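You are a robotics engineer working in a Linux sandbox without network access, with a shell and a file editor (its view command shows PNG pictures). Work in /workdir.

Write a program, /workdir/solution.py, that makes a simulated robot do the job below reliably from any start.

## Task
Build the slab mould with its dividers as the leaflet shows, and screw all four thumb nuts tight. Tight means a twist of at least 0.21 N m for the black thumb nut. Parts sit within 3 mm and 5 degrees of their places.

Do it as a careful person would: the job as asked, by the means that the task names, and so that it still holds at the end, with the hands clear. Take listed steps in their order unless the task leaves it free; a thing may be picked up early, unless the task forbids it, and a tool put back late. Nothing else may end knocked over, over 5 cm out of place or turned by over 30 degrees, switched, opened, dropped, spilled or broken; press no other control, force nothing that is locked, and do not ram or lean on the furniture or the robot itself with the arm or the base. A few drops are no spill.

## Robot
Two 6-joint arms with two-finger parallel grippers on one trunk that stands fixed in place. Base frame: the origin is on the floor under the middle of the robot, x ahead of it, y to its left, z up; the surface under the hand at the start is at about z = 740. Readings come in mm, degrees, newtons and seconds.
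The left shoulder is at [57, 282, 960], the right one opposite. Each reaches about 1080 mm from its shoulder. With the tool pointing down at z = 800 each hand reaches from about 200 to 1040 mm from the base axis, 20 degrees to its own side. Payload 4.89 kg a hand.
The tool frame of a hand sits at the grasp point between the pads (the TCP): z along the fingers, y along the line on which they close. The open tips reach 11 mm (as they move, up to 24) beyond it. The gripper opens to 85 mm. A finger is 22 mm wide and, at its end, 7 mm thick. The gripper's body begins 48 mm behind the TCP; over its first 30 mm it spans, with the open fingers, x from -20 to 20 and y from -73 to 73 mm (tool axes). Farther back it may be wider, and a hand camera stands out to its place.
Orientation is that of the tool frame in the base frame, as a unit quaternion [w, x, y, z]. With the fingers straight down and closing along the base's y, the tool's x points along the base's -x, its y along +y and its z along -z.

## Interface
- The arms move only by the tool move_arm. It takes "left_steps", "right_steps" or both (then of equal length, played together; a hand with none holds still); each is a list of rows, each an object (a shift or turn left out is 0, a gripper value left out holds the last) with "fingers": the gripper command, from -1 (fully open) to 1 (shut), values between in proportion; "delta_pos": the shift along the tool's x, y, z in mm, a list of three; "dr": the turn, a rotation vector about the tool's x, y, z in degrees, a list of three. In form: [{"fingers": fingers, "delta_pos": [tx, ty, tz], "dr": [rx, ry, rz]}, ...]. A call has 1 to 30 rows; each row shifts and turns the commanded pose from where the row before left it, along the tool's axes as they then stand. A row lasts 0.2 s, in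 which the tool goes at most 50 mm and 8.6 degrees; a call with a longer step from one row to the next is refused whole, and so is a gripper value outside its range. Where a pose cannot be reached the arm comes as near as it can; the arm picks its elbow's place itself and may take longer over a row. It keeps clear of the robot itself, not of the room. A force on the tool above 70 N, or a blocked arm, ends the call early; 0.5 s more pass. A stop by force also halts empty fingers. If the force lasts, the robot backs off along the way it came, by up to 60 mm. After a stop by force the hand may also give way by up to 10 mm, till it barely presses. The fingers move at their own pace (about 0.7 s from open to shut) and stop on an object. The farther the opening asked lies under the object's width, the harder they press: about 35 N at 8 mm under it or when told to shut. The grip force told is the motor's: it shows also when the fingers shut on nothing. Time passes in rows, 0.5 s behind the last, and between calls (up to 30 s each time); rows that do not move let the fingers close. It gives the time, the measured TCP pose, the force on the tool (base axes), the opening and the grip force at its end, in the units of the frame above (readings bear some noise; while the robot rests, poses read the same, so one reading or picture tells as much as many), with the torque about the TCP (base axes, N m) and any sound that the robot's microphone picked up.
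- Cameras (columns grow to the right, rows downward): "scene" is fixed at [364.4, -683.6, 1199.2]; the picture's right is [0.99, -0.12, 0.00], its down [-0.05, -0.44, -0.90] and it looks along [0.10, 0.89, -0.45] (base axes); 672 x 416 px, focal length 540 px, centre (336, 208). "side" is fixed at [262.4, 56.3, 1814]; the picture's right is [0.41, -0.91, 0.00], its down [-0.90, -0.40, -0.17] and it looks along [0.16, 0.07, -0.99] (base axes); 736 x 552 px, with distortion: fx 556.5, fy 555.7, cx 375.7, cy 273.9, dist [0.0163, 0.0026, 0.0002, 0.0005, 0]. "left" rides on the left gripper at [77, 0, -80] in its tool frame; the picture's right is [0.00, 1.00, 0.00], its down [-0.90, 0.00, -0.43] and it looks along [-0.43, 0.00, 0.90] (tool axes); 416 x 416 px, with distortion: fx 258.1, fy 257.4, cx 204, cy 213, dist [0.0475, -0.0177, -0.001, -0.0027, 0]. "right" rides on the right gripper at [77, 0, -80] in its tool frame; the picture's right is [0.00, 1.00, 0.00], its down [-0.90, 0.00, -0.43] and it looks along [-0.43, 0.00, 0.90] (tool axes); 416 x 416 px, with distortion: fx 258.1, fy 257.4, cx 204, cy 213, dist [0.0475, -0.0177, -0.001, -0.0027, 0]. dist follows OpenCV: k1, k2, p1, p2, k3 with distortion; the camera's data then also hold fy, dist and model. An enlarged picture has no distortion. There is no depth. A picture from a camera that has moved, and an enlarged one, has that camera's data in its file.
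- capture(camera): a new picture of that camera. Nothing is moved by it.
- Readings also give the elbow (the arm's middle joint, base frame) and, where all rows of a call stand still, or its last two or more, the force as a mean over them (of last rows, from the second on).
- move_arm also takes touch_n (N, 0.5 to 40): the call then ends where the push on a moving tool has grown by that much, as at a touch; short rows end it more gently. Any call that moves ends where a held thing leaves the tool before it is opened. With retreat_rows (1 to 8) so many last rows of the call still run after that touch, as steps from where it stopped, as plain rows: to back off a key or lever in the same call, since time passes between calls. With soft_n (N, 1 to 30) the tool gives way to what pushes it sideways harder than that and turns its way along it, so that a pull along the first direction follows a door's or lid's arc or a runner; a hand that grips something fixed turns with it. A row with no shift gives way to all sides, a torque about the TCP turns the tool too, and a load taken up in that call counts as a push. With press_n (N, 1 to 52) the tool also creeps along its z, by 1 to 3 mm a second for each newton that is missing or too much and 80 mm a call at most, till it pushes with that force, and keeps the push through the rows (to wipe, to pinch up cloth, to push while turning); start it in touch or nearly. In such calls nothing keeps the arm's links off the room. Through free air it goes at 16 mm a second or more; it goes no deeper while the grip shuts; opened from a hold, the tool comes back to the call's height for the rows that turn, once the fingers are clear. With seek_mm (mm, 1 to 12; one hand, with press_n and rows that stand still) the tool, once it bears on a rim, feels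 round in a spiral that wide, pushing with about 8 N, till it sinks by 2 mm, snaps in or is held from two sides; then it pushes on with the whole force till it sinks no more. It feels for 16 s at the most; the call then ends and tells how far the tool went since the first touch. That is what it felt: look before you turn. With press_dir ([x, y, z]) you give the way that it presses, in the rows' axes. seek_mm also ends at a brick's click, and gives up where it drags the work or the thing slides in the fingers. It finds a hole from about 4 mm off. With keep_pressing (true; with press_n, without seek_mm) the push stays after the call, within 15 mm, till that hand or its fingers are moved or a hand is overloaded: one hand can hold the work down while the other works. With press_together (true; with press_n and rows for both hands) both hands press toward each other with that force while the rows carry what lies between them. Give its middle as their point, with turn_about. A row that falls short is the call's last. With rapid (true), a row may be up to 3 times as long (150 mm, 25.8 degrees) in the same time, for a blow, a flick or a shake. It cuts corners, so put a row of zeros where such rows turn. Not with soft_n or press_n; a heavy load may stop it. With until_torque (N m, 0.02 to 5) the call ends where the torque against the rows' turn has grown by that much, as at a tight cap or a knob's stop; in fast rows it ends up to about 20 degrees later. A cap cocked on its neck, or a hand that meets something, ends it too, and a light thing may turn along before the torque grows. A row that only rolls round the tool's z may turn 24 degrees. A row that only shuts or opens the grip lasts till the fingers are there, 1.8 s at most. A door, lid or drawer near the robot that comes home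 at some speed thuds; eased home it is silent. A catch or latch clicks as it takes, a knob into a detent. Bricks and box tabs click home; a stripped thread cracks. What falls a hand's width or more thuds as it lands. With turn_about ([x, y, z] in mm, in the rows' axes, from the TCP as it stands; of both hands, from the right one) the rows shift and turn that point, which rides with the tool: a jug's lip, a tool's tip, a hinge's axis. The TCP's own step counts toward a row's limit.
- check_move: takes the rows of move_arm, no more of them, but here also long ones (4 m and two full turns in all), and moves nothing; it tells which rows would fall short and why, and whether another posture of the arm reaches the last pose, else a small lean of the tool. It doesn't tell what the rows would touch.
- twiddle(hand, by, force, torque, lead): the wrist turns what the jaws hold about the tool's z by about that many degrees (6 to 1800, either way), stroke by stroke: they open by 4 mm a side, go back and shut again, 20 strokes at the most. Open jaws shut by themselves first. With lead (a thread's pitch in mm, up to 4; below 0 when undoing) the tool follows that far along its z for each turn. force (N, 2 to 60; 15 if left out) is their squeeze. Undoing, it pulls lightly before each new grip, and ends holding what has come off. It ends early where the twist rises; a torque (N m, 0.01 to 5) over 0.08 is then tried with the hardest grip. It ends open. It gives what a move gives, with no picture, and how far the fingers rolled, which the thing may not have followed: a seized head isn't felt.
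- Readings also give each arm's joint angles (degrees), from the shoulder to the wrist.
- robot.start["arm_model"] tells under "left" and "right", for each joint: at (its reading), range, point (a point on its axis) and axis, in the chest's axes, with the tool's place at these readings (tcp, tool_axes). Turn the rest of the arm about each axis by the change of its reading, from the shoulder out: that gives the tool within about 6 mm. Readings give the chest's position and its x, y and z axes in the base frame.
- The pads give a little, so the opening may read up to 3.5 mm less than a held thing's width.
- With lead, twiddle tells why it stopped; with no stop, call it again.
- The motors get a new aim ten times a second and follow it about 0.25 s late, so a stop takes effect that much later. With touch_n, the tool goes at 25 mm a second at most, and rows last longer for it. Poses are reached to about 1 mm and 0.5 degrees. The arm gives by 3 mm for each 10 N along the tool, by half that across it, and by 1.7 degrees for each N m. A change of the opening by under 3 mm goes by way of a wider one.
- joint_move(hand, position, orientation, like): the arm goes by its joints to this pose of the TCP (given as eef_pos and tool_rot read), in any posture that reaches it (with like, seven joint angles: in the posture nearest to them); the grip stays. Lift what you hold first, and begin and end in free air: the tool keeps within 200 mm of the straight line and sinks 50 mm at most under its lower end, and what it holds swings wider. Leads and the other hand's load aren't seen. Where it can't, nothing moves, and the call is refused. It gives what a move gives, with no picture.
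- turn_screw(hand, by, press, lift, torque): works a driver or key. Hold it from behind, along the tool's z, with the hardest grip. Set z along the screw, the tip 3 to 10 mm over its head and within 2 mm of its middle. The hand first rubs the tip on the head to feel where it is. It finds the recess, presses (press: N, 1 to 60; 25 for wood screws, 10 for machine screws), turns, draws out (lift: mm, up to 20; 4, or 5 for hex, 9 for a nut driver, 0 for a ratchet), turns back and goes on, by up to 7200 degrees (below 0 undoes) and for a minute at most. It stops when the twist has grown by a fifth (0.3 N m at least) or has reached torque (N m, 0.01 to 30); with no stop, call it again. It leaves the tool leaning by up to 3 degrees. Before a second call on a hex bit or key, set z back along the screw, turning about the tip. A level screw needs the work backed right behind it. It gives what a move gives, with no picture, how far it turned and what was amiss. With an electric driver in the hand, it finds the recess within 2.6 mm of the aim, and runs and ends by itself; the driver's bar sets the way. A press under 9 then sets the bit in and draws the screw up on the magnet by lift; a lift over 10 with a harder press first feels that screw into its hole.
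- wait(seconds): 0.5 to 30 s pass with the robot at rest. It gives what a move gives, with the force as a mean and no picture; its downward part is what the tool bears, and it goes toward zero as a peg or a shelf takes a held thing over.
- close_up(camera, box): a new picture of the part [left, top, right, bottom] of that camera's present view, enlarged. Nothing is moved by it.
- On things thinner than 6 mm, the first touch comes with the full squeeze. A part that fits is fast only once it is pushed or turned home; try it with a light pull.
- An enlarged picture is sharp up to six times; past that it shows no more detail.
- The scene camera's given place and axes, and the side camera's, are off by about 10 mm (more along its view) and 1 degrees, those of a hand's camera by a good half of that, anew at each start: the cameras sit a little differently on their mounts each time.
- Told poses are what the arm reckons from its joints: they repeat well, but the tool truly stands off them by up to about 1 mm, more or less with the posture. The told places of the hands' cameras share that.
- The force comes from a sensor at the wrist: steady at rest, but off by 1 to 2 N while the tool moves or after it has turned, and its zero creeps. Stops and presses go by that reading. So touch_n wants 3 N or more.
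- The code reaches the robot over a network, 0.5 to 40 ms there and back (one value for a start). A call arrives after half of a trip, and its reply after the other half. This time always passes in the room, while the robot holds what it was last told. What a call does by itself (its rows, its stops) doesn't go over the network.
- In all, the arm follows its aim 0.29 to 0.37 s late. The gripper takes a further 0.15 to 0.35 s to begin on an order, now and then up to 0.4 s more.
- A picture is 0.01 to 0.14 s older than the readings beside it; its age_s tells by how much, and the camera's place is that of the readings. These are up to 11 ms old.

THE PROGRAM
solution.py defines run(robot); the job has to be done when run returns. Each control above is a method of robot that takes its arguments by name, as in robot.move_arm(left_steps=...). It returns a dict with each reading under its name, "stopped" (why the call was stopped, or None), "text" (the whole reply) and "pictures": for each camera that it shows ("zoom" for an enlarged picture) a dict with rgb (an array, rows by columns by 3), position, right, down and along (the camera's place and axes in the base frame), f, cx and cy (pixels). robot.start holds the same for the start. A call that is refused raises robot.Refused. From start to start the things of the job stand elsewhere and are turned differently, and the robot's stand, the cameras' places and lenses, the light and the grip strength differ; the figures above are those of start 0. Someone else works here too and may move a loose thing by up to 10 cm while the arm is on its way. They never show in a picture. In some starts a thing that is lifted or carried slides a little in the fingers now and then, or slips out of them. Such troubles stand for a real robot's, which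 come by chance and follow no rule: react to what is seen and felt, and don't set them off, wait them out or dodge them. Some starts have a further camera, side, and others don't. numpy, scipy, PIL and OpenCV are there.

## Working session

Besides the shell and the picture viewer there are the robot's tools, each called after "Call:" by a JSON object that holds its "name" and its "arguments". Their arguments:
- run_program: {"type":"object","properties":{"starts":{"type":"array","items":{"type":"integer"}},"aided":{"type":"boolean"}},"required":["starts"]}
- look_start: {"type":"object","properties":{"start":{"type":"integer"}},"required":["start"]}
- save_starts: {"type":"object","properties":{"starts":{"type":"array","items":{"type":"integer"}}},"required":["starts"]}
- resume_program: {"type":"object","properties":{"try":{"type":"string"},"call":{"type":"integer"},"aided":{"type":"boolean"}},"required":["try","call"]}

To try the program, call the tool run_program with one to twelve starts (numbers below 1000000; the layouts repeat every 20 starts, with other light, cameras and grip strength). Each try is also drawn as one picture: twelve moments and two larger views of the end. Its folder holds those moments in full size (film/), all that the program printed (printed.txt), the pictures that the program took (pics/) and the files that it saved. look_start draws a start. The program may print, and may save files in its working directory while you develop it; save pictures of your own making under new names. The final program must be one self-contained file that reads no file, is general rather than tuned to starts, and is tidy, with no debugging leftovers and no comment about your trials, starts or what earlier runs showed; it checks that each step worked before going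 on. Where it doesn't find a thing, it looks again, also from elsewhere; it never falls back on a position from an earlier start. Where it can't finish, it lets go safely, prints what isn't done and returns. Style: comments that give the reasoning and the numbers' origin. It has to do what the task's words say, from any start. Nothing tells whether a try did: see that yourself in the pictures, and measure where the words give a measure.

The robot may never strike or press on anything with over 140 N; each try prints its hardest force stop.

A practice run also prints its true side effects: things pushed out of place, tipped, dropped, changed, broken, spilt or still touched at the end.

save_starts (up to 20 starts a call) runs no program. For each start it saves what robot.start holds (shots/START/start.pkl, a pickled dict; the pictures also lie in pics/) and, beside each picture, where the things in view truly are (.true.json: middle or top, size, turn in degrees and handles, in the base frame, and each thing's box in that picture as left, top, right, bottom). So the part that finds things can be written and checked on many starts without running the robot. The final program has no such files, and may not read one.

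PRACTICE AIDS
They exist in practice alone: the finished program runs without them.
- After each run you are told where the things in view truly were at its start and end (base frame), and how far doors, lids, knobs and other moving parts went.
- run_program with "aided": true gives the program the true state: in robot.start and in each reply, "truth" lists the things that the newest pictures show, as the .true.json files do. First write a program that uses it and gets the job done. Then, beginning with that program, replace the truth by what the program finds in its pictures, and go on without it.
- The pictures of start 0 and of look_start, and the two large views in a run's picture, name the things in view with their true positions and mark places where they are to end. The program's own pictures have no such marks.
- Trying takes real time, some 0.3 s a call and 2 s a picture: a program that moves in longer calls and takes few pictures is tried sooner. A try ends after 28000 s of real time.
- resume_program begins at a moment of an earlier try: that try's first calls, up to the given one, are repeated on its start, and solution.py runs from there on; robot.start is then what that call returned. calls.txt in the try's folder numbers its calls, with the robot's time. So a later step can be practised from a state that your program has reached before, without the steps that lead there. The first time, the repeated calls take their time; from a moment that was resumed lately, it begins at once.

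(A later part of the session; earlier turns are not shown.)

Call:
{"name": "run_program", "arguments": {"starts": [100,101,102,103,104,105,106,107,108,109,110,111], "aided": false}}

```text
start 100: the program ran to its end; ended at 2529 s after 1064 calls; force stops 0; side effects: none; picture: runs/036_start100/film.png
truly, at the start (base frame, mm): mould base middle [525.0, 164.0, 782.0], turned -91.0 degrees; long mould wall middle [553.0, 572.0, 762.0], turned 15.0 degrees; short mould wall middle [438.0, 408.0, 762.0], turned -94.0 degrees; long divider middle [478.0, -209.0, 783.0], turned 0.0 degrees; dark batten middle [355.0, 190.0, 747.0], turned 1.0 degrees; long mould wall middle [437.0, 464.0, 762.0], turned 0.0 degrees; short mould wall middle [477.0, 352.0, 762.0], turned 96.0 degrees; long divider middle [478.0, -245.0, 783.0], turned 0.0 degrees; dark batten middle [295.0, 257.0, 747.0], turned 179.0 degrees; short divider middle [478.0, -65.0, 783.0], turned 0.0 degrees; short divider middle [478.0, -101.0, 783.0], turned 0.0 degrees; short divider middle [478.0, -137.0, 783.0], turned 0.0 degrees; short divider middle [478.0, -173.0, 783.0], turned 0.0 degrees; black thumb nut middle [640.0, -114.0, 749.0], turned -38.0 degrees; black thumb nut middle [306.0, 79.0, 749.0], turned -176.0 degrees; black thumb nut middle [337.0, -116.0, 749.0], turned -6.0 degrees
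truly, at the end (base frame, mm): mould base middle [524.0, 164.0, 782.0], turned -91.0 degrees; long mould wall middle [613.0, 162.0, 779.0], turned 89.0 degrees; short mould wall middle [527.0, 279.0, 779.0], turned -91.0 degrees; long divider middle [497.0, 164.0, 788.0], turned 89.0 degrees; dark batten middle [527.0, 295.0, 809.0], turned 89.0 degrees; long mould wall middle [435.0, 165.0, 779.0], turned -91.0 degrees; short mould wall middle [521.0, 48.0, 779.0], turned 89.0 degrees; long divider middle [551.0, 163.0, 788.0], turned 89.0 degrees; dark batten middle [520.0, 32.0, 809.0], turned 89.0 degrees; short divider middle [525.0, 230.0, 788.0], turned -1.0 degrees; short divider middle [525.0, 186.0, 788.0], turned -1.0 degrees; short divider middle [524.0, 142.0, 788.0], turned -1.0 degrees; short divider middle [523.0, 98.0, 788.0], turned -1.0 degrees; black thumb nut middle [610.0, 30.0, 825.0], turned 39.0 degrees; black thumb nut middle [616.0, 294.0, 825.0], turned -88.0 degrees; black thumb nut middle [432.0, 34.0, 825.0], turned 81.0 degrees
The far long wall is in place.
The near long wall is in place.
The left short wall is in place.
The right short wall is in place.
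The far long divider is in place.
The near long divider is in place.
The short divider 1 is in place.
The short divider 2 is in place.
The short divider 3 is in place.
The short divider 4 is in place.
The right batten is in place.
The left batten is in place.
The far left thumb nut is in place.
The near left thumb nut is in place.
Trying again: the thumb nut is no longer where it was seen
The far right thumb nut is in place.
The near right thumb nut is in place.
The mould is built and its four nuts are tight.

start 101: the program ran to its end; ended at 2476 s after 1048 calls; force stops 0; side effects: none; picture: runs/036_start101/film.png
truly, at the start (base frame, mm): mould base middle [614.0, 119.0, 782.0], turned 94.0 degrees; long mould wall middle [512.0, 518.0, 762.0], turned 0.0 degrees; short mould wall middle [455.0, 421.0, 762.0], turned 99.0 degrees; long divider middle [528.0, -249.0, 783.0], turned 6.0 degrees; dark batten middle [421.0, 232.0, 747.0], turned 179.0 degrees; long mould wall middle [504.0, 617.0, 762.0], turned -166.0 degrees; short mould wall middle [566.0, 354.0, 762.0], turned -102.0 degrees; long divider middle [531.0, -285.0, 783.0], turned 6.0 degrees; dark batten middle [364.0, 222.0, 747.0], turned 4.0 degrees; short divider middle [513.0, -106.0, 783.0], turned 6.0 degrees; short divider middle [516.0, -141.0, 783.0], turned 6.0 degrees; short divider middle [520.0, -177.0, 783.0], turned 6.0 degrees; short divider middle [524.0, -213.0, 783.0], turned 6.0 degrees; black thumb nut middle [706.0, -93.0, 749.0], turned 48.0 degrees; black thumb nut middle [363.0, -163.0, 749.0], turned 146.0 degrees; black thumb nut middle [437.0, -38.0, 749.0], turned 21.0 degrees
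truly, at the end (base frame, mm): mould base middle [612.0, 119.0, 782.0], turned 94.0 degrees; long mould wall middle [523.0, 114.0, 779.0], turned -86.0 degrees; short mould wall middle [619.0, 4.0, 779.0], turned 94.0 degrees; long divider middle [585.0, 117.0, 788.0], turned -87.0 degrees; dark batten middle [603.0, 251.0, 809.0], turned 94.0 degrees; long mould wall middle [701.0, 125.0, 779.0], turned 93.0 degrees; short mould wall middle [605.0, 235.0, 779.0], turned -86.0 degrees; long divider middle [639.0, 121.0, 788.0], turned -87.0 degrees; dark batten middle [621.0, -13.0, 809.0], turned 94.0 degrees; short divider middle [608.0, 185.0, 788.0], turned 3.0 degrees; short divider middle [610.0, 141.0, 788.0], turned 4.0 degrees; short divider middle [613.0, 97.0, 788.0], turned 4.0 degrees; short divider middle [616.0, 54.0, 788.0], turned 4.0 degrees; black thumb nut middle [709.0, -7.0, 825.0], turned 128.0 degrees; black thumb nut middle [532.0, -18.0, 825.0], turned -133.0 degrees; black thumb nut middle [515.0, 245.0, 825.0], turned 103.0 degrees
The far long wall is in place.
The near long wall is in place.
The right short wall is in place.
The left short wall is in place.
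The far long divider is in place.
The near long divider is in place.
The short divider 1 is in place.
The short divider 2 is in place.
The short divider 3 is in place.
The short divider 4 is in place.
The right batten is in place.
The left batten is in place.
The far left thumb nut is in place.
The near left thumb nut is in place.
The far right thumb nut is in place.
The near right thumb nut is in place.
The mould is built and its four nuts are tight.

start 102: the program ran to its end; ended at 2489 s after 1067 calls; force stops 0; side effects: none; picture: runs/036_start102/film.png
truly, at the start (base frame, mm): mould base middle [633.0, 91.0, 782.0], turned -99.0 degrees; long mould wall middle [697.0, 396.0, 762.0], turned 179.0 degrees; short mould wall middle [612.0, 304.0, 762.0], turned -86.0 degrees; long divider middle [648.0, -265.0, 783.0], turned -7.0 degrees; dark batten middle [469.0, 195.0, 747.0], turned -4.0 degrees; long mould wall middle [712.0, 520.0, 762.0], turned -9.0 degrees; short mould wall middle [465.0, 449.0, 762.0], turned 160.0 degrees; long divider middle [644.0, -301.0, 783.0], turned -7.0 degrees; dark batten middle [411.0, 236.0, 747.0], turned 179.0 degrees; short divider middle [665.0, -122.0, 783.0], turned -7.0 degrees; short divider middle [661.0, -158.0, 783.0], turned -7.0 degrees; short divider middle [657.0, -194.0, 783.0], turned -7.0 degrees; short divider middle [653.0, -229.0, 783.0], turned -7.0 degrees; black thumb nut middle [450.0, -150.0, 749.0], turned 72.0 degrees; black thumb nut middle [426.0, -88.0, 749.0], turned -149.0 degrees; black thumb nut middle [428.0, -7.0, 749.0], turned 115.0 degrees
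truly, at the end (base frame, mm): mould base middle [632.0, 91.0, 782.0], turned -99.0 degrees; long mould wall middle [543.0, 105.0, 779.0], turned -99.0 degrees; short mould wall middle [649.0, 205.0, 779.0], turned -99.0 degrees; long divider middle [605.0, 95.0, 788.0], turned 81.0 degrees; dark batten middle [652.0, 221.0, 809.0], turned -99.0 degrees; long mould wall middle [720.0, 77.0, 779.0], turned 81.0 degrees; short mould wall middle [614.0, -23.0, 779.0], turned 81.0 degrees; long divider middle [658.0, 87.0, 788.0], turned 81.0 degrees; dark batten middle [611.0, -40.0, 809.0], turned 81.0 degrees; short divider middle [641.0, 156.0, 788.0], turned -9.0 degrees; short divider middle [635.0, 113.0, 788.0], turned -9.0 degrees; short divider middle [628.0, 69.0, 788.0], turned -9.0 degrees; short divider middle [622.0, 25.0, 788.0], turned -9.0 degrees; black thumb nut middle [700.0, -53.0, 825.0], turned 156.0 degrees; black thumb nut middle [564.0, 235.0, 825.0], turned -63.0 degrees; black thumb nut middle [740.0, 208.0, 825.0], turned -158.0 degrees
The far long wall is in place.
The near long wall is in place.
The right short wall is in place.
The left short wall is in place.
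The far long divider is in place.
The near long divider is in place.
The short divider 1 is in place.
The short divider 2 is in place.
The short divider 3 is in place.
The short divider 4 is in place.
The right batten is in place.
The left batten is in place.
The far left thumb nut is in place.
The near left thumb nut is in place.
The far right thumb nut is in place.
The near right thumb nut is in place.
The mould is built and its four nuts are tight.

start 103: the program ran to its end; ended at 2667 s after 1194 calls; force stops 0; side effects: none; picture: runs/036_start103/film.png
truly, at the start (base frame, mm): mould base middle [533.0, 97.0, 782.0], turned -80.0 degrees; long mould wall middle [534.0, 489.0, 762.0], turned 14.0 degrees; short mould wall middle [543.0, 347.0, 762.0], turned 79.0 degrees; long divider middle [532.0, -271.0, 783.0], turned -3.0 degrees; dark batten middle [374.0, 157.0, 747.0], turned -1.0 degrees; long mould wall middle [487.0, 411.0, 762.0], turned -3.0 degrees; short mould wall middle [488.0, 290.0, 762.0], turned -90.0 degrees; long divider middle [530.0, -307.0, 783.0], turned -3.0 degrees; dark batten middle [306.0, 173.0, 747.0], turned 8.0 degrees; short divider middle [540.0, -127.0, 783.0], turned -3.0 degrees; short divider middle [538.0, -163.0, 783.0], turned -3.0 degrees; short divider middle [536.0, -199.0, 783.0], turned -3.0 degrees; short divider middle [534.0, -235.0, 783.0], turned -3.0 degrees; black thumb nut middle [329.0, -87.0, 749.0], turned -138.0 degrees; black thumb nut middle [337.0, -342.0, 749.0], turned 107.0 degrees; black thumb nut middle [384.0, -173.0, 749.0], turned 52.0 degrees
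truly, at the end (base frame, mm): mould base middle [531.0, 97.0, 782.0], turned -80.0 degrees; long mould wall middle [619.0, 113.0, 779.0], turned 100.0 degrees; short mould wall middle [552.0, -17.0, 779.0], turned 100.0 degrees; long divider middle [505.0, 92.0, 788.0], turned -79.0 degrees; dark batten middle [507.0, 227.0, 809.0], turned 101.0 degrees; long mould wall middle [444.0, 81.0, 779.0], turned -80.0 degrees; short mould wall middle [510.0, 211.0, 779.0], turned -80.0 degrees; long divider middle [558.0, 102.0, 788.0], turned -79.0 degrees; dark batten middle [556.0, -33.0, 809.0], turned 100.0 degrees; short divider middle [519.0, 162.0, 788.0], turned 11.0 degrees; short divider middle [527.0, 119.0, 788.0], turned 11.0 degrees; short divider middle [535.0, 75.0, 788.0], turned 10.0 degrees; short divider middle [543.0, 32.0, 788.0], turned 11.0 degrees; black thumb nut middle [420.0, 211.0, 825.0], turned -55.0 degrees; black thumb nut middle [468.0, -49.0, 825.0], turned -173.0 degrees; black thumb nut middle [643.0, -16.0, 825.0], turned 136.0 degrees
The far long wall is in place.
The near long wall is in place.
The right short wall is in place.
The left short wall is in place.
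The far long divider is in place.
The near long divider is in place.
The short divider 1 is in place.
The short divider 2 is in place.
The short divider 3 is in place.
Trying again: the short divider has slipped out of the fingers
The short divider 4 is in place.
The right batten is in place.
Trying again: the batten has slipped out of the fingers
Trying again: the left arm cannot reach [335. 212. 885.]
The left batten is in place.
The far left thumb nut is in place.
The near left thumb nut is in place.
The far right thumb nut is in place.
Trying again: the near right thumb nut does not meet its stud
The near right thumb nut is in place.
The mould is built and its four nuts are tight.

start 104: the program ran to its end; ended at 2462 s after 1069 calls; force stops 0; side effects: none; picture: runs/036_start104/film.png
truly, at the start (base frame, mm): mould base middle [596.0, 69.0, 782.0], turned -93.0 degrees; long mould wall middle [556.0, 412.0, 762.0], turned -2.0 degrees; short mould wall middle [559.0, 304.0, 762.0], turned -99.0 degrees; long divider middle [515.0, -261.0, 783.0], turned 2.0 degrees; dark batten middle [436.0, 120.0, 747.0], turned 6.0 degrees; long mould wall middle [567.0, 356.0, 762.0], turned -2.0 degrees; short mould wall middle [517.0, 253.0, 762.0], turned -90.0 degrees; long divider middle [516.0, -297.0, 783.0], turned 2.0 degrees; dark batten middle [342.0, 181.0, 747.0], turned -7.0 degrees; short divider middle [511.0, -117.0, 783.0], turned 2.0 degrees; short divider middle [512.0, -153.0, 783.0], turned 2.0 degrees; short divider middle [513.0, -189.0, 783.0], turned 2.0 degrees; short divider middle [514.0, -225.0, 783.0], turned 2.0 degrees; black thumb nut middle [362.0, 31.0, 749.0], turned -92.0 degrees; black thumb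 nut middle [382.0, -57.0, 749.0], turned -88.0 degrees; black thumb nut middle [413.0, 301.0, 749.0], turned -150.0 degrees
truly, at the end (base frame, mm): mould base middle [594.0, 70.0, 782.0], turned -93.0 degrees; long mould wall middle [682.0, 66.0, 779.0], turned 87.0 degrees; short mould wall middle [599.0, 185.0, 779.0], turned -93.0 degrees; long divider middle [567.0, 72.0, 788.0], turned 87.0 degrees; dark batten middle [601.0, 202.0, 809.0], turned 87.0 degrees; long mould wall middle [504.0, 74.0, 779.0], turned -93.0 degrees; short mould wall middle [588.0, -45.0, 779.0], turned 87.0 degrees; long divider middle [621.0, 69.0, 788.0], turned 87.0 degrees; dark batten middle [587.0, -62.0, 809.0], turned -93.0 degrees; short divider middle [597.0, 136.0, 788.0], turned -3.0 degrees; short divider middle [595.0, 92.0, 788.0], turned -3.0 degrees; short divider middle [593.0, 48.0, 788.0], turned -3.0 degrees; short divider middle [590.0, 4.0, 788.0], turned -3.0 degrees; black thumb nut middle [511.0, 206.0, 825.0], turned -7.0 degrees; black thumb nut middle [676.0, -67.0, 825.0], turned -4.0 degrees; black thumb nut middle [689.0, 197.0, 825.0], turned -65.0 degrees
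The far long wall is in place.
The near long wall is in place.
The left short wall is in place.
The right short wall is in place.
The far long divider is in place.
The near long divider is in place.
The short divider 1 is in place.
The short divider 2 is in place.
The short divider 3 is in place.
The short divider 4 is in place.
The right batten is in place.
The left batten is in place.
The far left thumb nut is in place.
The near left thumb nut is in place.
The far right thumb nut is in place.
The near right thumb nut is in place.
The mould is built and its four nuts are tight.

start 105: the program ran to its end; ended at 2409 s after 1094 calls; force stops 0; side effects: none; picture: runs/036_start105/film.png
truly, at the start (base frame, mm): mould base middle [597.0, 137.0, 782.0], turned -96.0 degrees; long mould wall middle [568.0, 576.0, 762.0], turned -24.0 degrees; short mould wall middle [545.0, 393.0, 762.0], turned -95.0 degrees; long divider middle [526.0, -226.0, 783.0], turned 4.0 degrees; dark batten middle [438.0, 161.0, 747.0], turned 0.0 degrees; long mould wall middle [517.0, 450.0, 762.0], turned 4.0 degrees; short mould wall middle [580.0, 329.0, 762.0], turned -83.0 degrees; long divider middle [529.0, -262.0, 783.0], turned 4.0 degrees; dark batten middle [373.0, 155.0, 747.0], turned -175.0 degrees; short divider middle [516.0, -82.0, 783.0], turned 4.0 degrees; short divider middle [518.0, -118.0, 783.0], turned 4.0 degrees; short divider middle [521.0, -154.0, 783.0], turned 4.0 degrees; short divider middle [524.0, -190.0, 783.0], turned 4.0 degrees; black thumb nut middle [422.0, -7.0, 749.0], turned -180.0 degrees; black thumb nut middle [706.0, -61.0, 749.0], turned 163.0 degrees; black thumb nut middle [366.0, -193.0, 749.0],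 turned -54.0 degrees
truly, at the end (base frame, mm): mould base middle [596.0, 137.0, 782.0], turned -96.0 degrees; long mould wall middle [685.0, 127.0, 779.0], turned 84.0 degrees; short mould wall middle [609.0, 252.0, 779.0], turned -96.0 degrees; long divider middle [570.0, 139.0, 788.0], turned 84.0 degrees; dark batten middle [610.0, 268.0, 809.0], turned -96.0 degrees; long mould wall middle [507.0, 146.0, 779.0], turned -96.0 degrees; short mould wall middle [584.0, 22.0, 779.0], turned 84.0 degrees; long divider middle [623.0, 134.0, 788.0], turned 84.0 degrees; dark batten middle [582.0, 5.0, 809.0], turned -96.0 degrees; short divider middle [604.0, 202.0, 788.0], turned -6.0 degrees; short divider middle [599.0, 158.0, 788.0], turned -6.0 degrees; short divider middle [594.0, 115.0, 788.0], turned -6.0 degrees; short divider middle [589.0, 71.0, 788.0], turned -6.0 degrees; black thumb nut middle [699.0, 258.0, 825.0], turned -94.0 degrees; black thumb nut middle [670.0, -4.0, 825.0], turned -116.0 degrees; black thumb nut middle [493.0, 15.0, 825.0], turned 30.0 degrees
The far long wall is in place.
The near long wall is in place.
The left short wall is in place.
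The right short wall is in place.
The far long divider is in place.
The near long divider is in place.
The short divider 1 is in place.
The short divider 2 is in place.
The short divider 3 is in place.
The short divider 4 is in place.
The right batten is in place.
The left batten is in place.
The far left thumb nut is in place.
The near left thumb nut is in place.
The far right thumb nut is in place.
The near right thumb nut is in place.
The mould is built and its four nuts are tight.

start 106: the program ran to its end; ended at 2597 s after 1107 calls; force stops 0; side effects: none; picture: runs/036_start106/film.png
truly, at the start (base frame, mm): mould base middle [535.0, 30.0, 782.0], turned -97.0 degrees; long mould wall middle [431.0, 459.0, 762.0], turned 17.0 degrees; short mould wall middle [550.0, 311.0, 762.0], turned -79.0 degrees; long divider middle [536.0, -331.0, 783.0], turned -9.0 degrees; dark batten middle [358.0, 213.0, 747.0], turned -9.0 degrees; long mould wall middle [599.0, 370.0, 762.0], turned -1.0 degrees; short mould wall middle [562.0, 226.0, 762.0], turned -88.0 degrees; long divider middle [531.0, -367.0, 783.0], turned -9.0 degrees; dark batten middle [286.0, 86.0, 747.0], turned -3.0 degrees; short divider middle [558.0, -189.0, 783.0], turned -9.0 degrees; short divider middle [553.0, -224.0, 783.0], turned -9.0 degrees; short divider middle [547.0, -260.0, 783.0], turned -9.0 degrees; short divider middle [542.0, -296.0, 783.0], turned -9.0 degrees; black thumb nut middle [357.0, -84.0, 749.0], turned -84.0 degrees; black thumb nut middle [408.0, -263.0, 749.0], turned 122.0 degrees; black thumb nut middle [428.0, 247.0, 749.0], turned -41.0 degrees
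truly, at the end (base frame, mm): mould base middle [533.0, 31.0, 782.0], turned -97.0 degrees; long mould wall middle [622.0, 20.0, 779.0], turned 83.0 degrees; short mould wall middle [546.0, 145.0, 779.0], turned -97.0 degrees; long divider middle [506.0, 34.0, 788.0], turned 83.0 degrees; dark batten middle [517.0, -101.0, 809.0], turned -97.0 degrees; long mould wall middle [445.0, 41.0, 779.0], turned -97.0 degrees; short mould wall middle [520.0, -84.0, 779.0], turned 83.0 degrees; long divider middle [560.0, 28.0, 788.0], turned 83.0 degrees; dark batten middle [548.0, 161.0, 809.0], turned -97.0 degrees; short divider middle [541.0, 96.0, 788.0], turned -6.0 degrees; short divider middle [536.0, 52.0, 788.0], turned -7.0 degrees; short divider middle [530.0, 8.0, 788.0], turned -6.0 degrees; short divider middle [525.0, -35.0, 788.0], turned -6.0 degrees; black thumb nut middle [460.0, 172.0, 825.0], turned 2.0 degrees; black thumb nut middle [429.0, -90.0, 825.0], turned -158.0 degrees; black thumb nut middle [637.0, 151.0, 825.0], turned 40.0 degrees
The far long wall is in place.
The near long wall is in place.
The left short wall is in place.
The right short wall is in place.
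The far long divider is in place.
The near long divider is in place.
The short divider 1 is in place.
The short divider 2 is in place.
The short divider 3 is in place.
The short divider 4 is in place.
The right batten is in place.
The left batten is in place.
The far left thumb nut is in place.
The near left thumb nut is in place.
The far right thumb nut is in place.
The near right thumb nut is in place.
The mould is built and its four nuts are tight.

start 107: the program ran to its end; ended at 2628 s after 1167 calls; force stops 0; side effects: none; picture: runs/036_start107/film.png
truly, at the start (base frame, mm): mould base middle [470.0, 131.0, 782.0], turned -83.0 degrees; long mould wall middle [407.0, 518.0, 762.0], turned 175.0 degrees; short mould wall middle [493.0, 383.0, 762.0], turned -88.0 degrees; long divider middle [517.0, -220.0, 783.0], turned -6.0 degrees; dark batten middle [313.0, 316.0, 747.0], turned -4.0 degrees; long mould wall middle [413.0, 459.0, 762.0], turned 0.0 degrees; short mould wall middle [452.0, 316.0, 762.0], turned -92.0 degrees; long divider middle [513.0, -256.0, 783.0], turned -6.0 degrees; dark batten middle [241.0, 227.0, 747.0], turned -5.0 degrees; short divider middle [531.0, -77.0, 783.0], turned -6.0 degrees; short divider middle [528.0, -112.0, 783.0], turned -6.0 degrees; short divider middle [524.0, -148.0, 783.0], turned -6.0 degrees; short divider middle [520.0, -184.0, 783.0], turned -6.0 degrees; black thumb nut middle [322.0, -124.0, 749.0], turned 151.0 degrees; black thumb nut middle [325.0, -201.0, 749.0], turned -126.0 degrees; black thumb nut middle [311.0, 72.0, 749.0], turned 76.0 degrees
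truly, at the end (base frame, mm): mould base middle [469.0, 132.0, 782.0], turned -83.0 degrees; long mould wall middle [558.0, 143.0, 779.0], turned 97.0 degrees; short mould wall middle [455.0, 247.0, 779.0], turned -83.0 degrees; long divider middle [442.0, 128.0, 788.0], turned -83.0 degrees; dark batten middle [453.0, 263.0, 809.0], turned -83.0 degrees; long mould wall middle [380.0, 121.0, 779.0], turned -83.0 degrees; short mould wall middle [483.0, 17.0, 779.0], turned 97.0 degrees; long divider middle [496.0, 135.0, 788.0], turned -83.0 degrees; dark batten middle [486.0, 1.0, 809.0], turned -83.0 degrees; short divider middle [461.0, 197.0, 788.0], turned 7.0 degrees; short divider middle [467.0, 153.0, 788.0], turned 7.0 degrees; short divider middle [472.0, 110.0, 788.0], turned 7.0 degrees; short divider middle [477.0, 66.0, 788.0], turned 7.0 degrees; black thumb nut middle [574.0, 12.0, 825.0], turned -125.0 degrees; black thumb nut middle [397.0, -10.0, 825.0], turned -42.0 degrees; black thumb nut middle [541.0, 274.0, 825.0], turned 160.0 degrees
The far long wall is in place.
The near long wall is in place.
The left short wall is in place.
The right short wall is in place.
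The far long divider is in place.
Trying again: the long divider has slipped out of the fingers
The near long divider is in place.
The short divider 1 is in place.
The short divider 2 is in place.
The short divider 3 is in place.
The short divider 4 is in place.
The right batten is in place.
The left batten is in place.
The far left thumb nut is in place.
The near left thumb nut is in place.
The far right thumb nut is in place.
The near right thumb nut is in place.
The mould is built and its four nuts are tight.

start 108: the program ran to its end; ended at 2554 s after 1114 calls; force stops 0; side effects: none; picture: runs/036_start108/film.png
truly, at the start (base frame, mm): mould base middle [511.0, 66.0, 782.0], turned -90.0 degrees; long mould wall middle [506.0, 533.0, 762.0], turned -171.0 degrees; short mould wall middle [485.0, 357.0, 762.0], turned 83.0 degrees; long divider middle [491.0, -285.0, 783.0], turned -3.0 degrees; dark batten middle [369.0, 189.0, 747.0], turned -3.0 degrees; long mould wall middle [493.0, 443.0, 762.0], turned 9.0 degrees; short mould wall middle [492.0, 283.0, 762.0], turned -105.0 degrees; long divider middle [489.0, -321.0, 783.0], turned -3.0 degrees; dark batten middle [300.0, 170.0, 747.0], turned -10.0 degrees; short divider middle [500.0, -141.0, 783.0], turned -3.0 degrees; short divider middle [498.0, -177.0, 783.0], turned -3.0 degrees; short divider middle [496.0, -213.0, 783.0], turned -3.0 degrees; short divider middle [494.0, -249.0, 783.0], turned -3.0 degrees; black thumb nut middle [311.0, -35.0, 749.0], turned -147.0 degrees; black thumb nut middle [273.0, -136.0, 749.0], turned 26.0 degrees; black thumb nut middle [343.0, -118.0, 749.0], turned -26.0 degrees
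truly, at the end (base frame, mm): mould base middle [510.0, 65.0, 782.0], turned -90.0 degrees; long mould wall middle [598.0, 66.0, 779.0], turned 90.0 degrees; short mould wall middle [509.0, -50.0, 779.0], turned 90.0 degrees; long divider middle [482.0, 66.0, 788.0], turned -90.0 degrees; dark batten middle [509.0, 197.0, 809.0], turned -90.0 degrees; long mould wall middle [420.0, 65.0, 779.0], turned -90.0 degrees; short mould wall middle [509.0, 181.0, 779.0], turned -90.0 degrees; long divider middle [536.0, 66.0, 788.0], turned -90.0 degrees; dark batten middle [510.0, -67.0, 809.0], turned -90.0 degrees; short divider middle [509.0, 132.0, 788.0], turned 0.0 degrees; short divider middle [509.0, 88.0, 788.0], turned 0.0 degrees; short divider middle [509.0, 43.0, 788.0], turned 0.0 degrees; short divider middle [509.0, -1.0, 788.0], turned 0.0 degrees; black thumb nut middle [598.0, 198.0, 825.0], turned -65.0 degrees; black thumb nut middle [599.0, -66.0, 825.0], turned 106.0 degrees; black thumb nut middle [420.0, 197.0, 825.0], turned 61.0 degrees
The far long wall is in place.
The near long wall is in place.
The right short wall is in place.
The left short wall is in place.
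The far long divider is in place.
The near long divider is in place.
The short divider 1 is in place.
The short divider 2 is in place.
The short divider 3 is in place.
The short divider 4 is in place.
The right batten is in place.
The left batten is in place.
Trying again: the thumb nut is no longer where it was seen
The far left thumb nut is in place.
The near left thumb nut is in place.
The far right thumb nut is in place.
The near right thumb nut is in place.
The mould is built and its four nuts are tight.

start 109: the program ran to its end; ended at 2447 s after 1035 calls; force stops 0; side effects: none; picture: runs/036_start109/film.png
truly, at the start (base frame, mm): mould base middle [560.0, -21.0, 782.0], turned -89.0 degrees; long mould wall middle [519.0, 428.0, 762.0], turned 179.0 degrees; short mould wall middle [603.0, 369.0, 762.0], turned 100.0 degrees; long divider middle [548.0, -404.0, 783.0], turned 0.0 degrees; dark batten middle [376.0, 39.0, 747.0], turned 0.0 degrees; long mould wall middle [562.0, 273.0, 762.0], turned -161.0 degrees; short mould wall middle [497.0, 174.0, 762.0], turned -94.0 degrees; long divider middle [548.0, -440.0, 783.0], turned 0.0 degrees; dark batten middle [303.0, 55.0, 747.0], turned 8.0 degrees; short divider middle [548.0, -260.0, 783.0], turned 0.0 degrees; short divider middle [548.0, -296.0, 783.0], turned 0.0 degrees; short divider middle [548.0, -332.0, 783.0], turned 0.0 degrees; short divider middle [548.0, -368.0, 783.0], turned 0.0 degrees; black thumb nut middle [372.0, -123.0, 749.0], turned -70.0 degrees; black thumb nut middle [427.0, -234.0, 749.0], turned 27.0 degrees; black thumb nut middle [314.0, -164.0, 749.0], turned 164.0 degrees
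truly, at the end (base frame, mm): mould base middle [559.0, -20.0, 782.0], turned -89.0 degrees; long mould wall middle [648.0, -19.0, 779.0], turned 91.0 degrees; short mould wall middle [561.0, -136.0, 779.0], turned 91.0 degrees; long divider middle [532.0, -21.0, 788.0], turned -89.0 degrees; dark batten middle [556.0, 112.0, 809.0], turned -89.0 degrees; long mould wall middle [469.0, -22.0, 779.0], turned -89.0 degrees; short mould wall middle [556.0, 95.0, 779.0], turned -89.0 degrees; long divider middle [586.0, -20.0, 788.0], turned -89.0 degrees; dark batten middle [561.0, -152.0, 809.0], turned 91.0 degrees; short divider middle [558.0, 46.0, 788.0], turned 1.0 degrees; short divider middle [558.0, 1.0, 788.0], turned 1.0 degrees; short divider middle [559.0, -42.0, 788.0], turned 1.0 degrees; short divider middle [560.0, -86.0, 788.0], turned 1.0 degrees; black thumb nut middle [645.0, 113.0, 825.0], turned 18.0 degrees; black thumb nut middle [650.0, -151.0, 825.0], turned 115.0 degrees; black thumb nut middle [467.0, 110.0, 825.0], turned -165.0 degrees
The far long wall is in place.
The near long wall is in place.
The right short wall is in place.
The left short wall is in place.
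The far long divider is in place.
The near long divider is in place.
The short divider 1 is in place.
The short divider 2 is in place.
The short divider 3 is in place.
The short divider 4 is in place.
The right batten is in place.
The left batten is in place.
The far left thumb nut is in place.
The near left thumb nut is in place.
The far right thumb nut is in place.
The near right thumb nut is in place.
The mould is built and its four nuts are tight.

start 110: the program ran to its end; ended at 2497 s after 1085 calls; force stops 0; side effects: none; picture: runs/036_start110/film.png
truly, at the start (base frame, mm): mould base middle [590.0, 181.0, 782.0], turned -85.0 degrees; long mould wall middle [513.0, 555.0, 762.0], turned -1.0 degrees; short mould wall middle [495.0, 657.0, 762.0], turned -129.0 degrees; long divider middle [614.0, -155.0, 783.0], turned 1.0 degrees; dark batten middle [414.0, 197.0, 747.0], turned -4.0 degrees; long mould wall middle [537.0, 478.0, 762.0], turned -16.0 degrees; short mould wall middle [606.0, 386.0, 762.0], turned -92.0 degrees; long divider middle [615.0, -191.0, 783.0], turned 1.0 degrees; dark batten middle [351.0, 278.0, 747.0], turned -1.0 degrees; short divider middle [613.0, -11.0, 783.0], turned 1.0 degrees; short divider middle [613.0, -47.0, 783.0], turned 1.0 degrees; short divider middle [614.0, -83.0, 783.0], turned 1.0 degrees; short divider middle [614.0, -119.0, 783.0], turned 1.0 degrees; black thumb nut middle [341.0, -24.0, 749.0], turned -71.0 degrees; black thumb nut middle [327.0, 109.0, 749.0], turned 8.0 degrees; black thumb nut middle [480.0, -18.0, 749.0], turned 167.0 degrees
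truly, at the end (base frame, mm): mould base middle [589.0, 181.0, 782.0], turned -85.0 degrees; long mould wall middle [678.0, 189.0, 779.0], turned 95.0 degrees; short mould wall middle [580.0, 297.0, 779.0], turned -85.0 degrees; long divider middle [562.0, 179.0, 788.0], turned -85.0 degrees; dark batten middle [578.0, 313.0, 809.0], turned -85.0 degrees; long mould wall middle [500.0, 174.0, 779.0], turned -85.0 degrees; short mould wall middle [598.0, 66.0, 779.0], turned 95.0 degrees; long divider middle [616.0, 183.0, 788.0], turned -86.0 degrees; dark batten middle [599.0, 50.0, 809.0], turned -85.0 degrees; short divider middle [584.0, 247.0, 788.0], turned 5.0 degrees; short divider middle [587.0, 203.0, 788.0], turned 5.0 degrees; short divider middle [591.0, 159.0, 788.0], turned 5.0 degrees; short divider middle [594.0, 116.0, 788.0], turned 5.0 degrees; black thumb nut middle [688.0, 57.0, 825.0], turned 6.0 degrees; black thumb nut middle [666.0, 320.0, 825.0], turned 96.0 degrees; black thumb nut middle [489.0, 305.0, 825.0], turned -152.0 degrees
The far long wall is in place.
The near long wall is in place.
The left short wall is in place.
The right short wall is in place.
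The far long divider is in place.
The near long divider is in place.
The short divider 1 is in place.
The short divider 2 is in place.
The short divider 3 is in place.
The short divider 4 is in place.
The right batten is in place.
The left batten is in place.
The far left thumb nut is in place.
The near left thumb nut is in place.
Trying again: the thumb nut is no longer where it was seen
The far right thumb nut is in place.
The near right thumb nut is in place.
The mould is built and its four nuts are tight.

start 111: the program ran to its end; ended at 2540 s after 1115 calls; force stops 0; side effects: none; picture: runs/036_start111/film.png
truly, at the start (base frame, mm): mould base middle [561.0, 107.0, 782.0], turned 86.0 degrees; long mould wall middle [487.0, 445.0, 762.0], turned -2.0 degrees; short mould wall middle [502.0, 290.0, 762.0], turned 89.0 degrees; long divider middle [458.0, -291.0, 783.0], turned -19.0 degrees; dark batten middle [372.0, 166.0, 747.0], turned -9.0 degrees; long mould wall middle [554.0, 382.0, 762.0], turned -8.0 degrees; short mould wall middle [407.0, 536.0, 762.0], turned 97.0 degrees; long divider middle [446.0, -325.0, 783.0], turned -19.0 degrees; dark batten middle [295.0, 144.0, 747.0], turned -9.0 degrees; short divider middle [506.0, -156.0, 783.0], turned -19.0 degrees; short divider middle [494.0, -190.0, 783.0], turned -19.0 degrees; short divider middle [482.0, -223.0, 783.0], turned -19.0 degrees; short divider middle [470.0, -257.0, 783.0], turned -19.0 degrees; black thumb nut middle [367.0, 368.0, 749.0], turned 40.0 degrees; black thumb nut middle [353.0, -52.0, 749.0], turned 13.0 degrees; black thumb nut middle [408.0, -55.0, 749.0], turned 98.0 degrees
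truly, at the end (base frame, mm): mould base middle [560.0, 107.0, 782.0], turned 87.0 degrees; long mould wall middle [649.0, 102.0, 779.0], turned 87.0 degrees; short mould wall middle [567.0, 223.0, 779.0], turned -93.0 degrees; long divider middle [533.0, 109.0, 788.0], turned 86.0 degrees; dark batten middle [568.0, 239.0, 809.0], turned -93.0 degrees; long mould wall middle [471.0, 112.0, 779.0], turned -93.0 degrees; short mould wall middle [552.0, -8.0, 779.0], turned 87.0 degrees; long divider middle [587.0, 106.0, 788.0], turned 86.0 degrees; dark batten middle [552.0, -25.0, 809.0], turned -93.0 degrees; short divider middle [564.0, 174.0, 788.0], turned -3.0 degrees; short divider middle [561.0, 129.0, 788.0], turned -3.0 degrees; short divider middle [558.0, 85.0, 788.0], turned -3.0 degrees; short divider middle [555.0, 41.0, 788.0], turned -4.0 degrees; black thumb nut middle [657.0, 234.0, 825.0], turned 123.0 degrees; black thumb nut middle [479.0, 245.0, 825.0], turned 92.0 degrees; black thumb nut middle [641.0, -30.0, 825.0], turned 179.0 degrees
The far long wall is in place.
The near long wall is in place.
The right short wall is in place.
The left short wall is in place.
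The far long divider is in place.
The near long divider is in place.
The short divider 1 is in place.
The short divider 2 is in place.
The short divider 3 is in place.
The short divider 4 is in place.
The right batten is in place.
Trying again: the batten is no longer where it was seen
The left batten is in place.
The far left thumb nut is in place.
The near left thumb nut is in place.
The far right thumb nut is in place.
The near right thumb nut is in place.
The mould is built and its four nuts are tight.
```

```bash
cd /workdir; ls runs/036_start103 runs/036_start103/film; cat runs/036_start103/printed.txt | head -30; cmp solution.py runs/036_start103/solution.py && echo same; cp solution.py solution_036.py.bak
```

```text
runs/036_start103:
calls.txt
film
film.png
pics
printed.txt
solution.py

runs/036_start103/film:
00_0s.png
01_54s.png
02_145s.png
03_227s.png
04_354s.png
05_548s.png
06_836s.png
07_1030s.png
08_1270s.png
09_1568s.png
10_2254s.png
11_2667s.png
The far long wall is in place.
The near long wall is in place.
The right short wall is in place.
The left short wall is in place.
The far long divider is in place.
The near long divider is in place.
The short divider 1 is in place.
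The short divider 2 is in place.
The short divider 3 is in place.
Trying again: the short divider has slipped out of the fingers
The short divider 4 is in place.
The right batten is in place.
Trying again: the batten has slipped out of the fingers
Trying again: the left arm cannot reach [335. 212. 885.]
The left batten is in place.
The far left thumb nut is in place.
The near left thumb nut is in place.
The far right thumb nut is in place.
Trying again: the near right thumb nut does not meet its stud
The near right thumb nut is in place.
The mould is built and its four nuts are tight.
same
```

View /workdir/runs/036_start103/film.png

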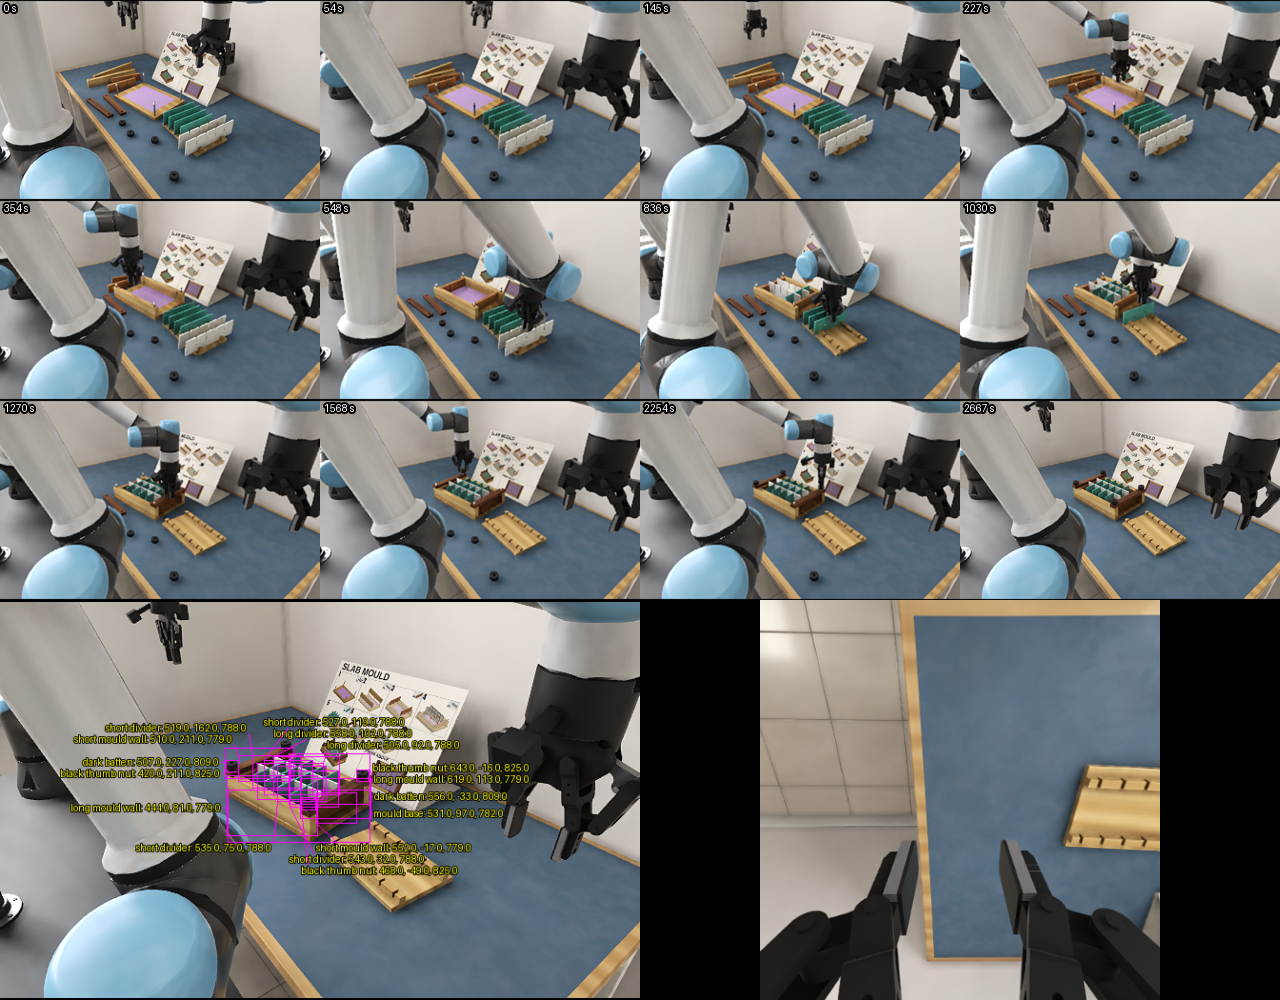

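```bash
cd /workdir; mkdir -p dev/ends; cat > dev/ends/036.txt <<'EOF'
100 B 524 164 782 -91; LW 613 162 779 89; SW 527 279 779 -91; LD 497 164 788 89; BT 527 295 809 89; LW 435 165 779 -91; SW 521 48 779 89; LD 551 163 788 89; BT 520 32 809 89; SD 525 230 788 -1; SD 525 186 788 -1; SD 524 142 788 -1; SD 523 98 788 -1; N 610 30 825 0; N 616 294 825 0; N 432 34 825 0
101 B 612 119 782 94; LW 523 114 779 -86; SW 619 4 779 94; LD 585 117 788 -87; BT 603 251 809 94; LW 701 125 779 93; SW 605 235 779 -86; LD 639 121 788 -87; BT 621 -13 809 94; SD 608 185 788 3; SD 610 141 788 4; SD 613 97 788 4; SD 616 54 788 4; N 709 -7 825 0; N 532 -18 825 0; N 515 245 825 0
102 B 632 91 782 -99; LW 543 105 779 -99; SW 649 205 779 -99; LD 605 95 788 81; BT 652 221 809 -99; LW 720 77 779 81; SW 614 -23 779 81; LD 658 87 788 81; BT 611 -40 809 81; SD 641 156 788 -9; SD 635 113 788 -9; SD 628 69 788 -9; SD 622 25 788 -9; N 700 -53 825 0; N 564 235 825 0; N 740 208 825 0
103 B 531 97 782 -80; LW 619 113 779 100; SW 552 -17 779 100; LD 505 92 788 -79; BT 507 227 809 101; LW 444 81 779 -80; SW 510 211 779 -80; LD 558 102 788 -79; BT 556 -33 809 100; SD 519 162 788 11; SD 527 119 788 11; SD 535 75 788 10; SD 543 32 788 11; N 420 211 825 0; N 468 -49 825 0; N 643 -16 825 0
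104 B 594 70 782 -93; LW 682 66 779 87; SW 599 185 779 -93; LD 567 72 788 87; BT 601 202 809 87; LW 504 74 779 -93; SW 588 -45 779 87; LD 621 69 788 87; BT 587 -62 809 -93; SD 597 136 788 -3; SD 595 92 788 -3; SD 593 48 788 -3; SD 590 4 788 -3; N 511 206 825 0; N 676 -67 825 0; N 689 197 825 0
105 B 596 137 782 -96; LW 685 127 779 84; SW 609 252 779 -96; LD 570 139 788 84; BT 610 268 809 -96; LW 507 146 779 -96; SW 584 22 779 84; LD 623 134 788 84; BT 582 5 809 -96; SD 604 202 788 -6; SD 599 158 788 -6; SD 594 115 788 -6; SD 589 71 788 -6; N 699 258 825 0; N 670 -4 825 0; N 493 15 825 0
106 B 533 31 782 -97; LW 622 20 779 83; SW 546 145 779 -97; LD 506 34 788 83; BT 517 -101 809 -97; LW 445 41 779 -97; SW 520 -84 779 83; LD 560 28 788 83; BT 548 161 809 -97; SD 541 96 788 -6; SD 536 52 788 -7; SD 530 8 788 -6; SD 525 -35 788 -6; N 460 172 825 0; N 429 -90 825 0; N 637 151 825 0
107 B 469 132 782 -83; LW 558 143 779 97; SW 455 247 779 -83; LD 442 128 788 -83; BT 453 263 809 -83; LW 380 121 779 -83; SW 483 17 779 97; LD 496 135 788 -83; BT 486 1 809 -83; SD 461 197 788 7; SD 467 153 788 7; SD 472 110 788 7; SD 477 66 788 7; N 574 12 825 0; N 397 -10 825 0; N 541 274 825 0
108 B 510 65 782 -90; LW 598 66 779 90; SW 509 -50 779 90; LD 482 66 788 -90; BT 509 197 809 -90; LW 420 65 779 -90; SW 509 181 779 -90; LD 536 66 788 -90; BT 510 -67 809 -90; SD 509 132 788 0; SD 509 88 788 0; SD 509 43 788 0; SD 509 -1 788 0; N 598 198 825 0; N 599 -66 825 0; N 420 197 825 0
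109 B 559 -20 782 -89; LW 648 -19 779 91; SW 561 -136 779 91; LD 532 -21 788 -89; BT 556 112 809 -89; LW 469 -22 779 -89; SW 556 95 779 -89; LD 586 -20 788 -89; BT 561 -152 809 91; SD 558 46 788 1; SD 558 1 788 1; SD 559 -42 788 1; SD 560 -86 788 1; N 645 113 825 0; N 650 -151 825 0; N 467 110 825 0
110 B 589 181 782 -85; LW 678 189 779 95; SW 580 297 779 -85; LD 562 179 788 -85; BT 578 313 809 -85; LW 500 174 779 -85; SW 598 66 779 95; LD 616 183 788 -86; BT 599 50 809 -85; SD 584 247 788 5; SD 587 203 788 5; SD 591 159 788 5; SD 594 116 788 5; N 688 57 825 0; N 666 320 825 0; N 489 305 825 0
111 B 560 107 782 87; LW 649 102 779 87; SW 567 223 779 -93; LD 533 109 788 86; BT 568 239 809 -93; LW 471 112 779 -93; SW 552 -8 779 87; LD 587 106 788 86; BT 552 -25 809 -93; SD 564 174 788 -3; SD 561 129 788 -3; SD 558 85 788 -3; SD 555 41 788 -4; N 657 234 825 0; N 479 245 825 0; N 641 -30 825 0
EOF
cat > dev/check_end.py <<'EOF'
import sys,math,numpy as np
P={'LW':[(0,-89,779,0),(0,89,779,180)],'SW':[(115.5,0,779,90),(-115.5,0,779,-90)],'LD':[(0,27,788,0),(0,-27,788,0)],
   'SD':[(x,0,788,90) for x in(-66,-22,22,66)],'BT':[(132,0,809,90),(-132,0,809,90)],'N':[(a*132,b*89,825,0) for a in(1,-1) for b in(1,-1)]}
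for line in open(sys.argv[1]):
    s,rest=line.split(' ',1); it=[p.split() for p in rest.split(';')]; bx,by,_,ba=map(float,it[0][1:])
    c,sn=math.cos(math.radians(ba)),math.sin(math.radians(ba)); wd=wa=0; used=set(); rel=[]
    for k,*v in it[1:]:
        x,y,z,a=map(float,v); l=np.array([(x-bx)*c+(y-by)*sn,-(x-bx)*sn+(y-by)*c,z])
        j=min(range(len(P[k])),key=lambda j:np.linalg.norm(l-P[k][j][:3])); used.add((k,j))
        wd=max(wd,np.linalg.norm(l-P[k][j][:3]))
        if k!='N': wa=max(wa,abs((a-ba-P[k][j][3]+90)%180-90))
        if k in('LW','SW'): rel.append((k,round((a-ba-P[k][j][3])%360/90)%4))
    print(s,'worst %.1f mm %.0f deg'%(wd,wa),'places filled',len(used),'wall facing',sorted(set(rel)))
EOF
python3 dev/check_end.py dev/ends/036.txt; python3 - <<'EOF'
from PIL import Image
import glob
fs=[sorted(glob.glob(f'/workdir/runs/036_start{s}/film/*.png'))[-1] for s in range(100,112)]
print([Image.open(f).size for f in fs[:2]])
EOF
```

```text
100 worst 1.7 mm 90 deg places filled 15 wall facing [('LW', 0), ('SW', 1)]
101 worst 1.3 mm 90 deg places filled 15 wall facing [('LW', 0), ('SW', 1)]
102 worst 1.3 mm 90 deg places filled 15 wall facing [('LW', 0), ('SW', 1)]
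103 worst 2.1 mm 90 deg places filled 15 wall facing [('LW', 0), ('SW', 1)]
104 worst 1.3 mm 90 deg places filled 15 wall facing [('LW', 0), ('SW', 1)]
105 worst 1.3 mm 90 deg places filled 15 wall facing [('LW', 0), ('SW', 1)]
106 worst 1.5 mm 90 deg places filled 15 wall facing [('LW', 0), ('SW', 1)]
107 worst 1.1 mm 90 deg places filled 15 wall facing [('LW', 0), ('SW', 1)]
108 worst 1.4 mm 90 deg places filled 15 wall facing [('LW', 0), ('SW', 1)]
109 worst 1.2 mm 90 deg places filled 15 wall facing [('LW', 0), ('SW', 1)]
110 worst 1.6 mm 90 deg places filled 15 wall facing [('LW', 0), ('SW', 1)]
111 worst 2.0 mm 90 deg places filled 15 wall facing [('LW', 0), ('SW', 1)]
[(640, 400), (640, 400)]
```

```bash
cd /workdir; sed -i "s/'SW':\[(115.5,0,779,90),(-115.5,0,779,-90)\]/'SW':[(115.5,0,779,180),(-115.5,0,779,0)]/" dev/check_end.py; python3 dev/check_end.py dev/ends/036.txt; cat > dev/end_tiles.py <<'EOF'
import sys,glob,numpy as np
from PIL import Image,ImageDraw
ds=sorted(glob.glob('/workdir/runs/'+sys.argv[1])); W,Hh=420,300
out=Image.new('RGB',(W*4,Hh*((len(ds)+3)//4)))
for i,d in enumerate(ds):
    im=Image.open(sorted(glob.glob(d+'/film/*.png'))[-1]).convert('RGB'); a=np.asarray(im).astype(float)
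    m=(a[...,1]>1.35*a[...,0])&(a[...,1]>a[...,2])&(a[...,1]>50); m[:120]=0
    ys,xs=np.nonzero(m); cx,cy=np.median(xs),np.median(ys)
    t=im.crop((int(cx-98),int(cy-62),int(cx+98),int(cy+78))).resize((W,Hh),Image.LANCZOS); ImageDraw.Draw(t).text((4,4),d.split('_')[-1],fill=(255,0,0))
    out.paste(t,(W*(i%4),Hh*(i//4)))
out.save('/workdir/view/ends.png')
EOF
python3 dev/end_tiles.py '036*'
```

```text
100 worst 1.7 mm 90 deg places filled 15 wall facing [('LW', 0), ('SW', 0)]
101 worst 1.3 mm 90 deg places filled 15 wall facing [('LW', 0), ('SW', 0)]
102 worst 1.3 mm 90 deg places filled 15 wall facing [('LW', 0), ('SW', 0)]
103 worst 2.1 mm 90 deg places filled 15 wall facing [('LW', 0), ('SW', 0)]
104 worst 1.3 mm 90 deg places filled 15 wall facing [('LW', 0), ('SW', 0)]
105 worst 1.3 mm 90 deg places filled 15 wall facing [('LW', 0), ('SW', 0)]
106 worst 1.5 mm 90 deg places filled 15 wall facing [('LW', 0), ('SW', 0)]
107 worst 1.1 mm 90 deg places filled 15 wall facing [('LW', 0), ('SW', 0)]
108 worst 1.4 mm 90 deg places filled 15 wall facing [('LW', 0), ('SW', 0)]
109 worst 1.2 mm 90 deg places filled 15 wall facing [('LW', 0), ('SW', 0)]
110 worst 1.6 mm 90 deg places filled 15 wall facing [('LW', 0), ('SW', 0)]
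111 worst 2.0 mm 90 deg places filled 15 wall facing [('LW', 0), ('SW', 0)]
```

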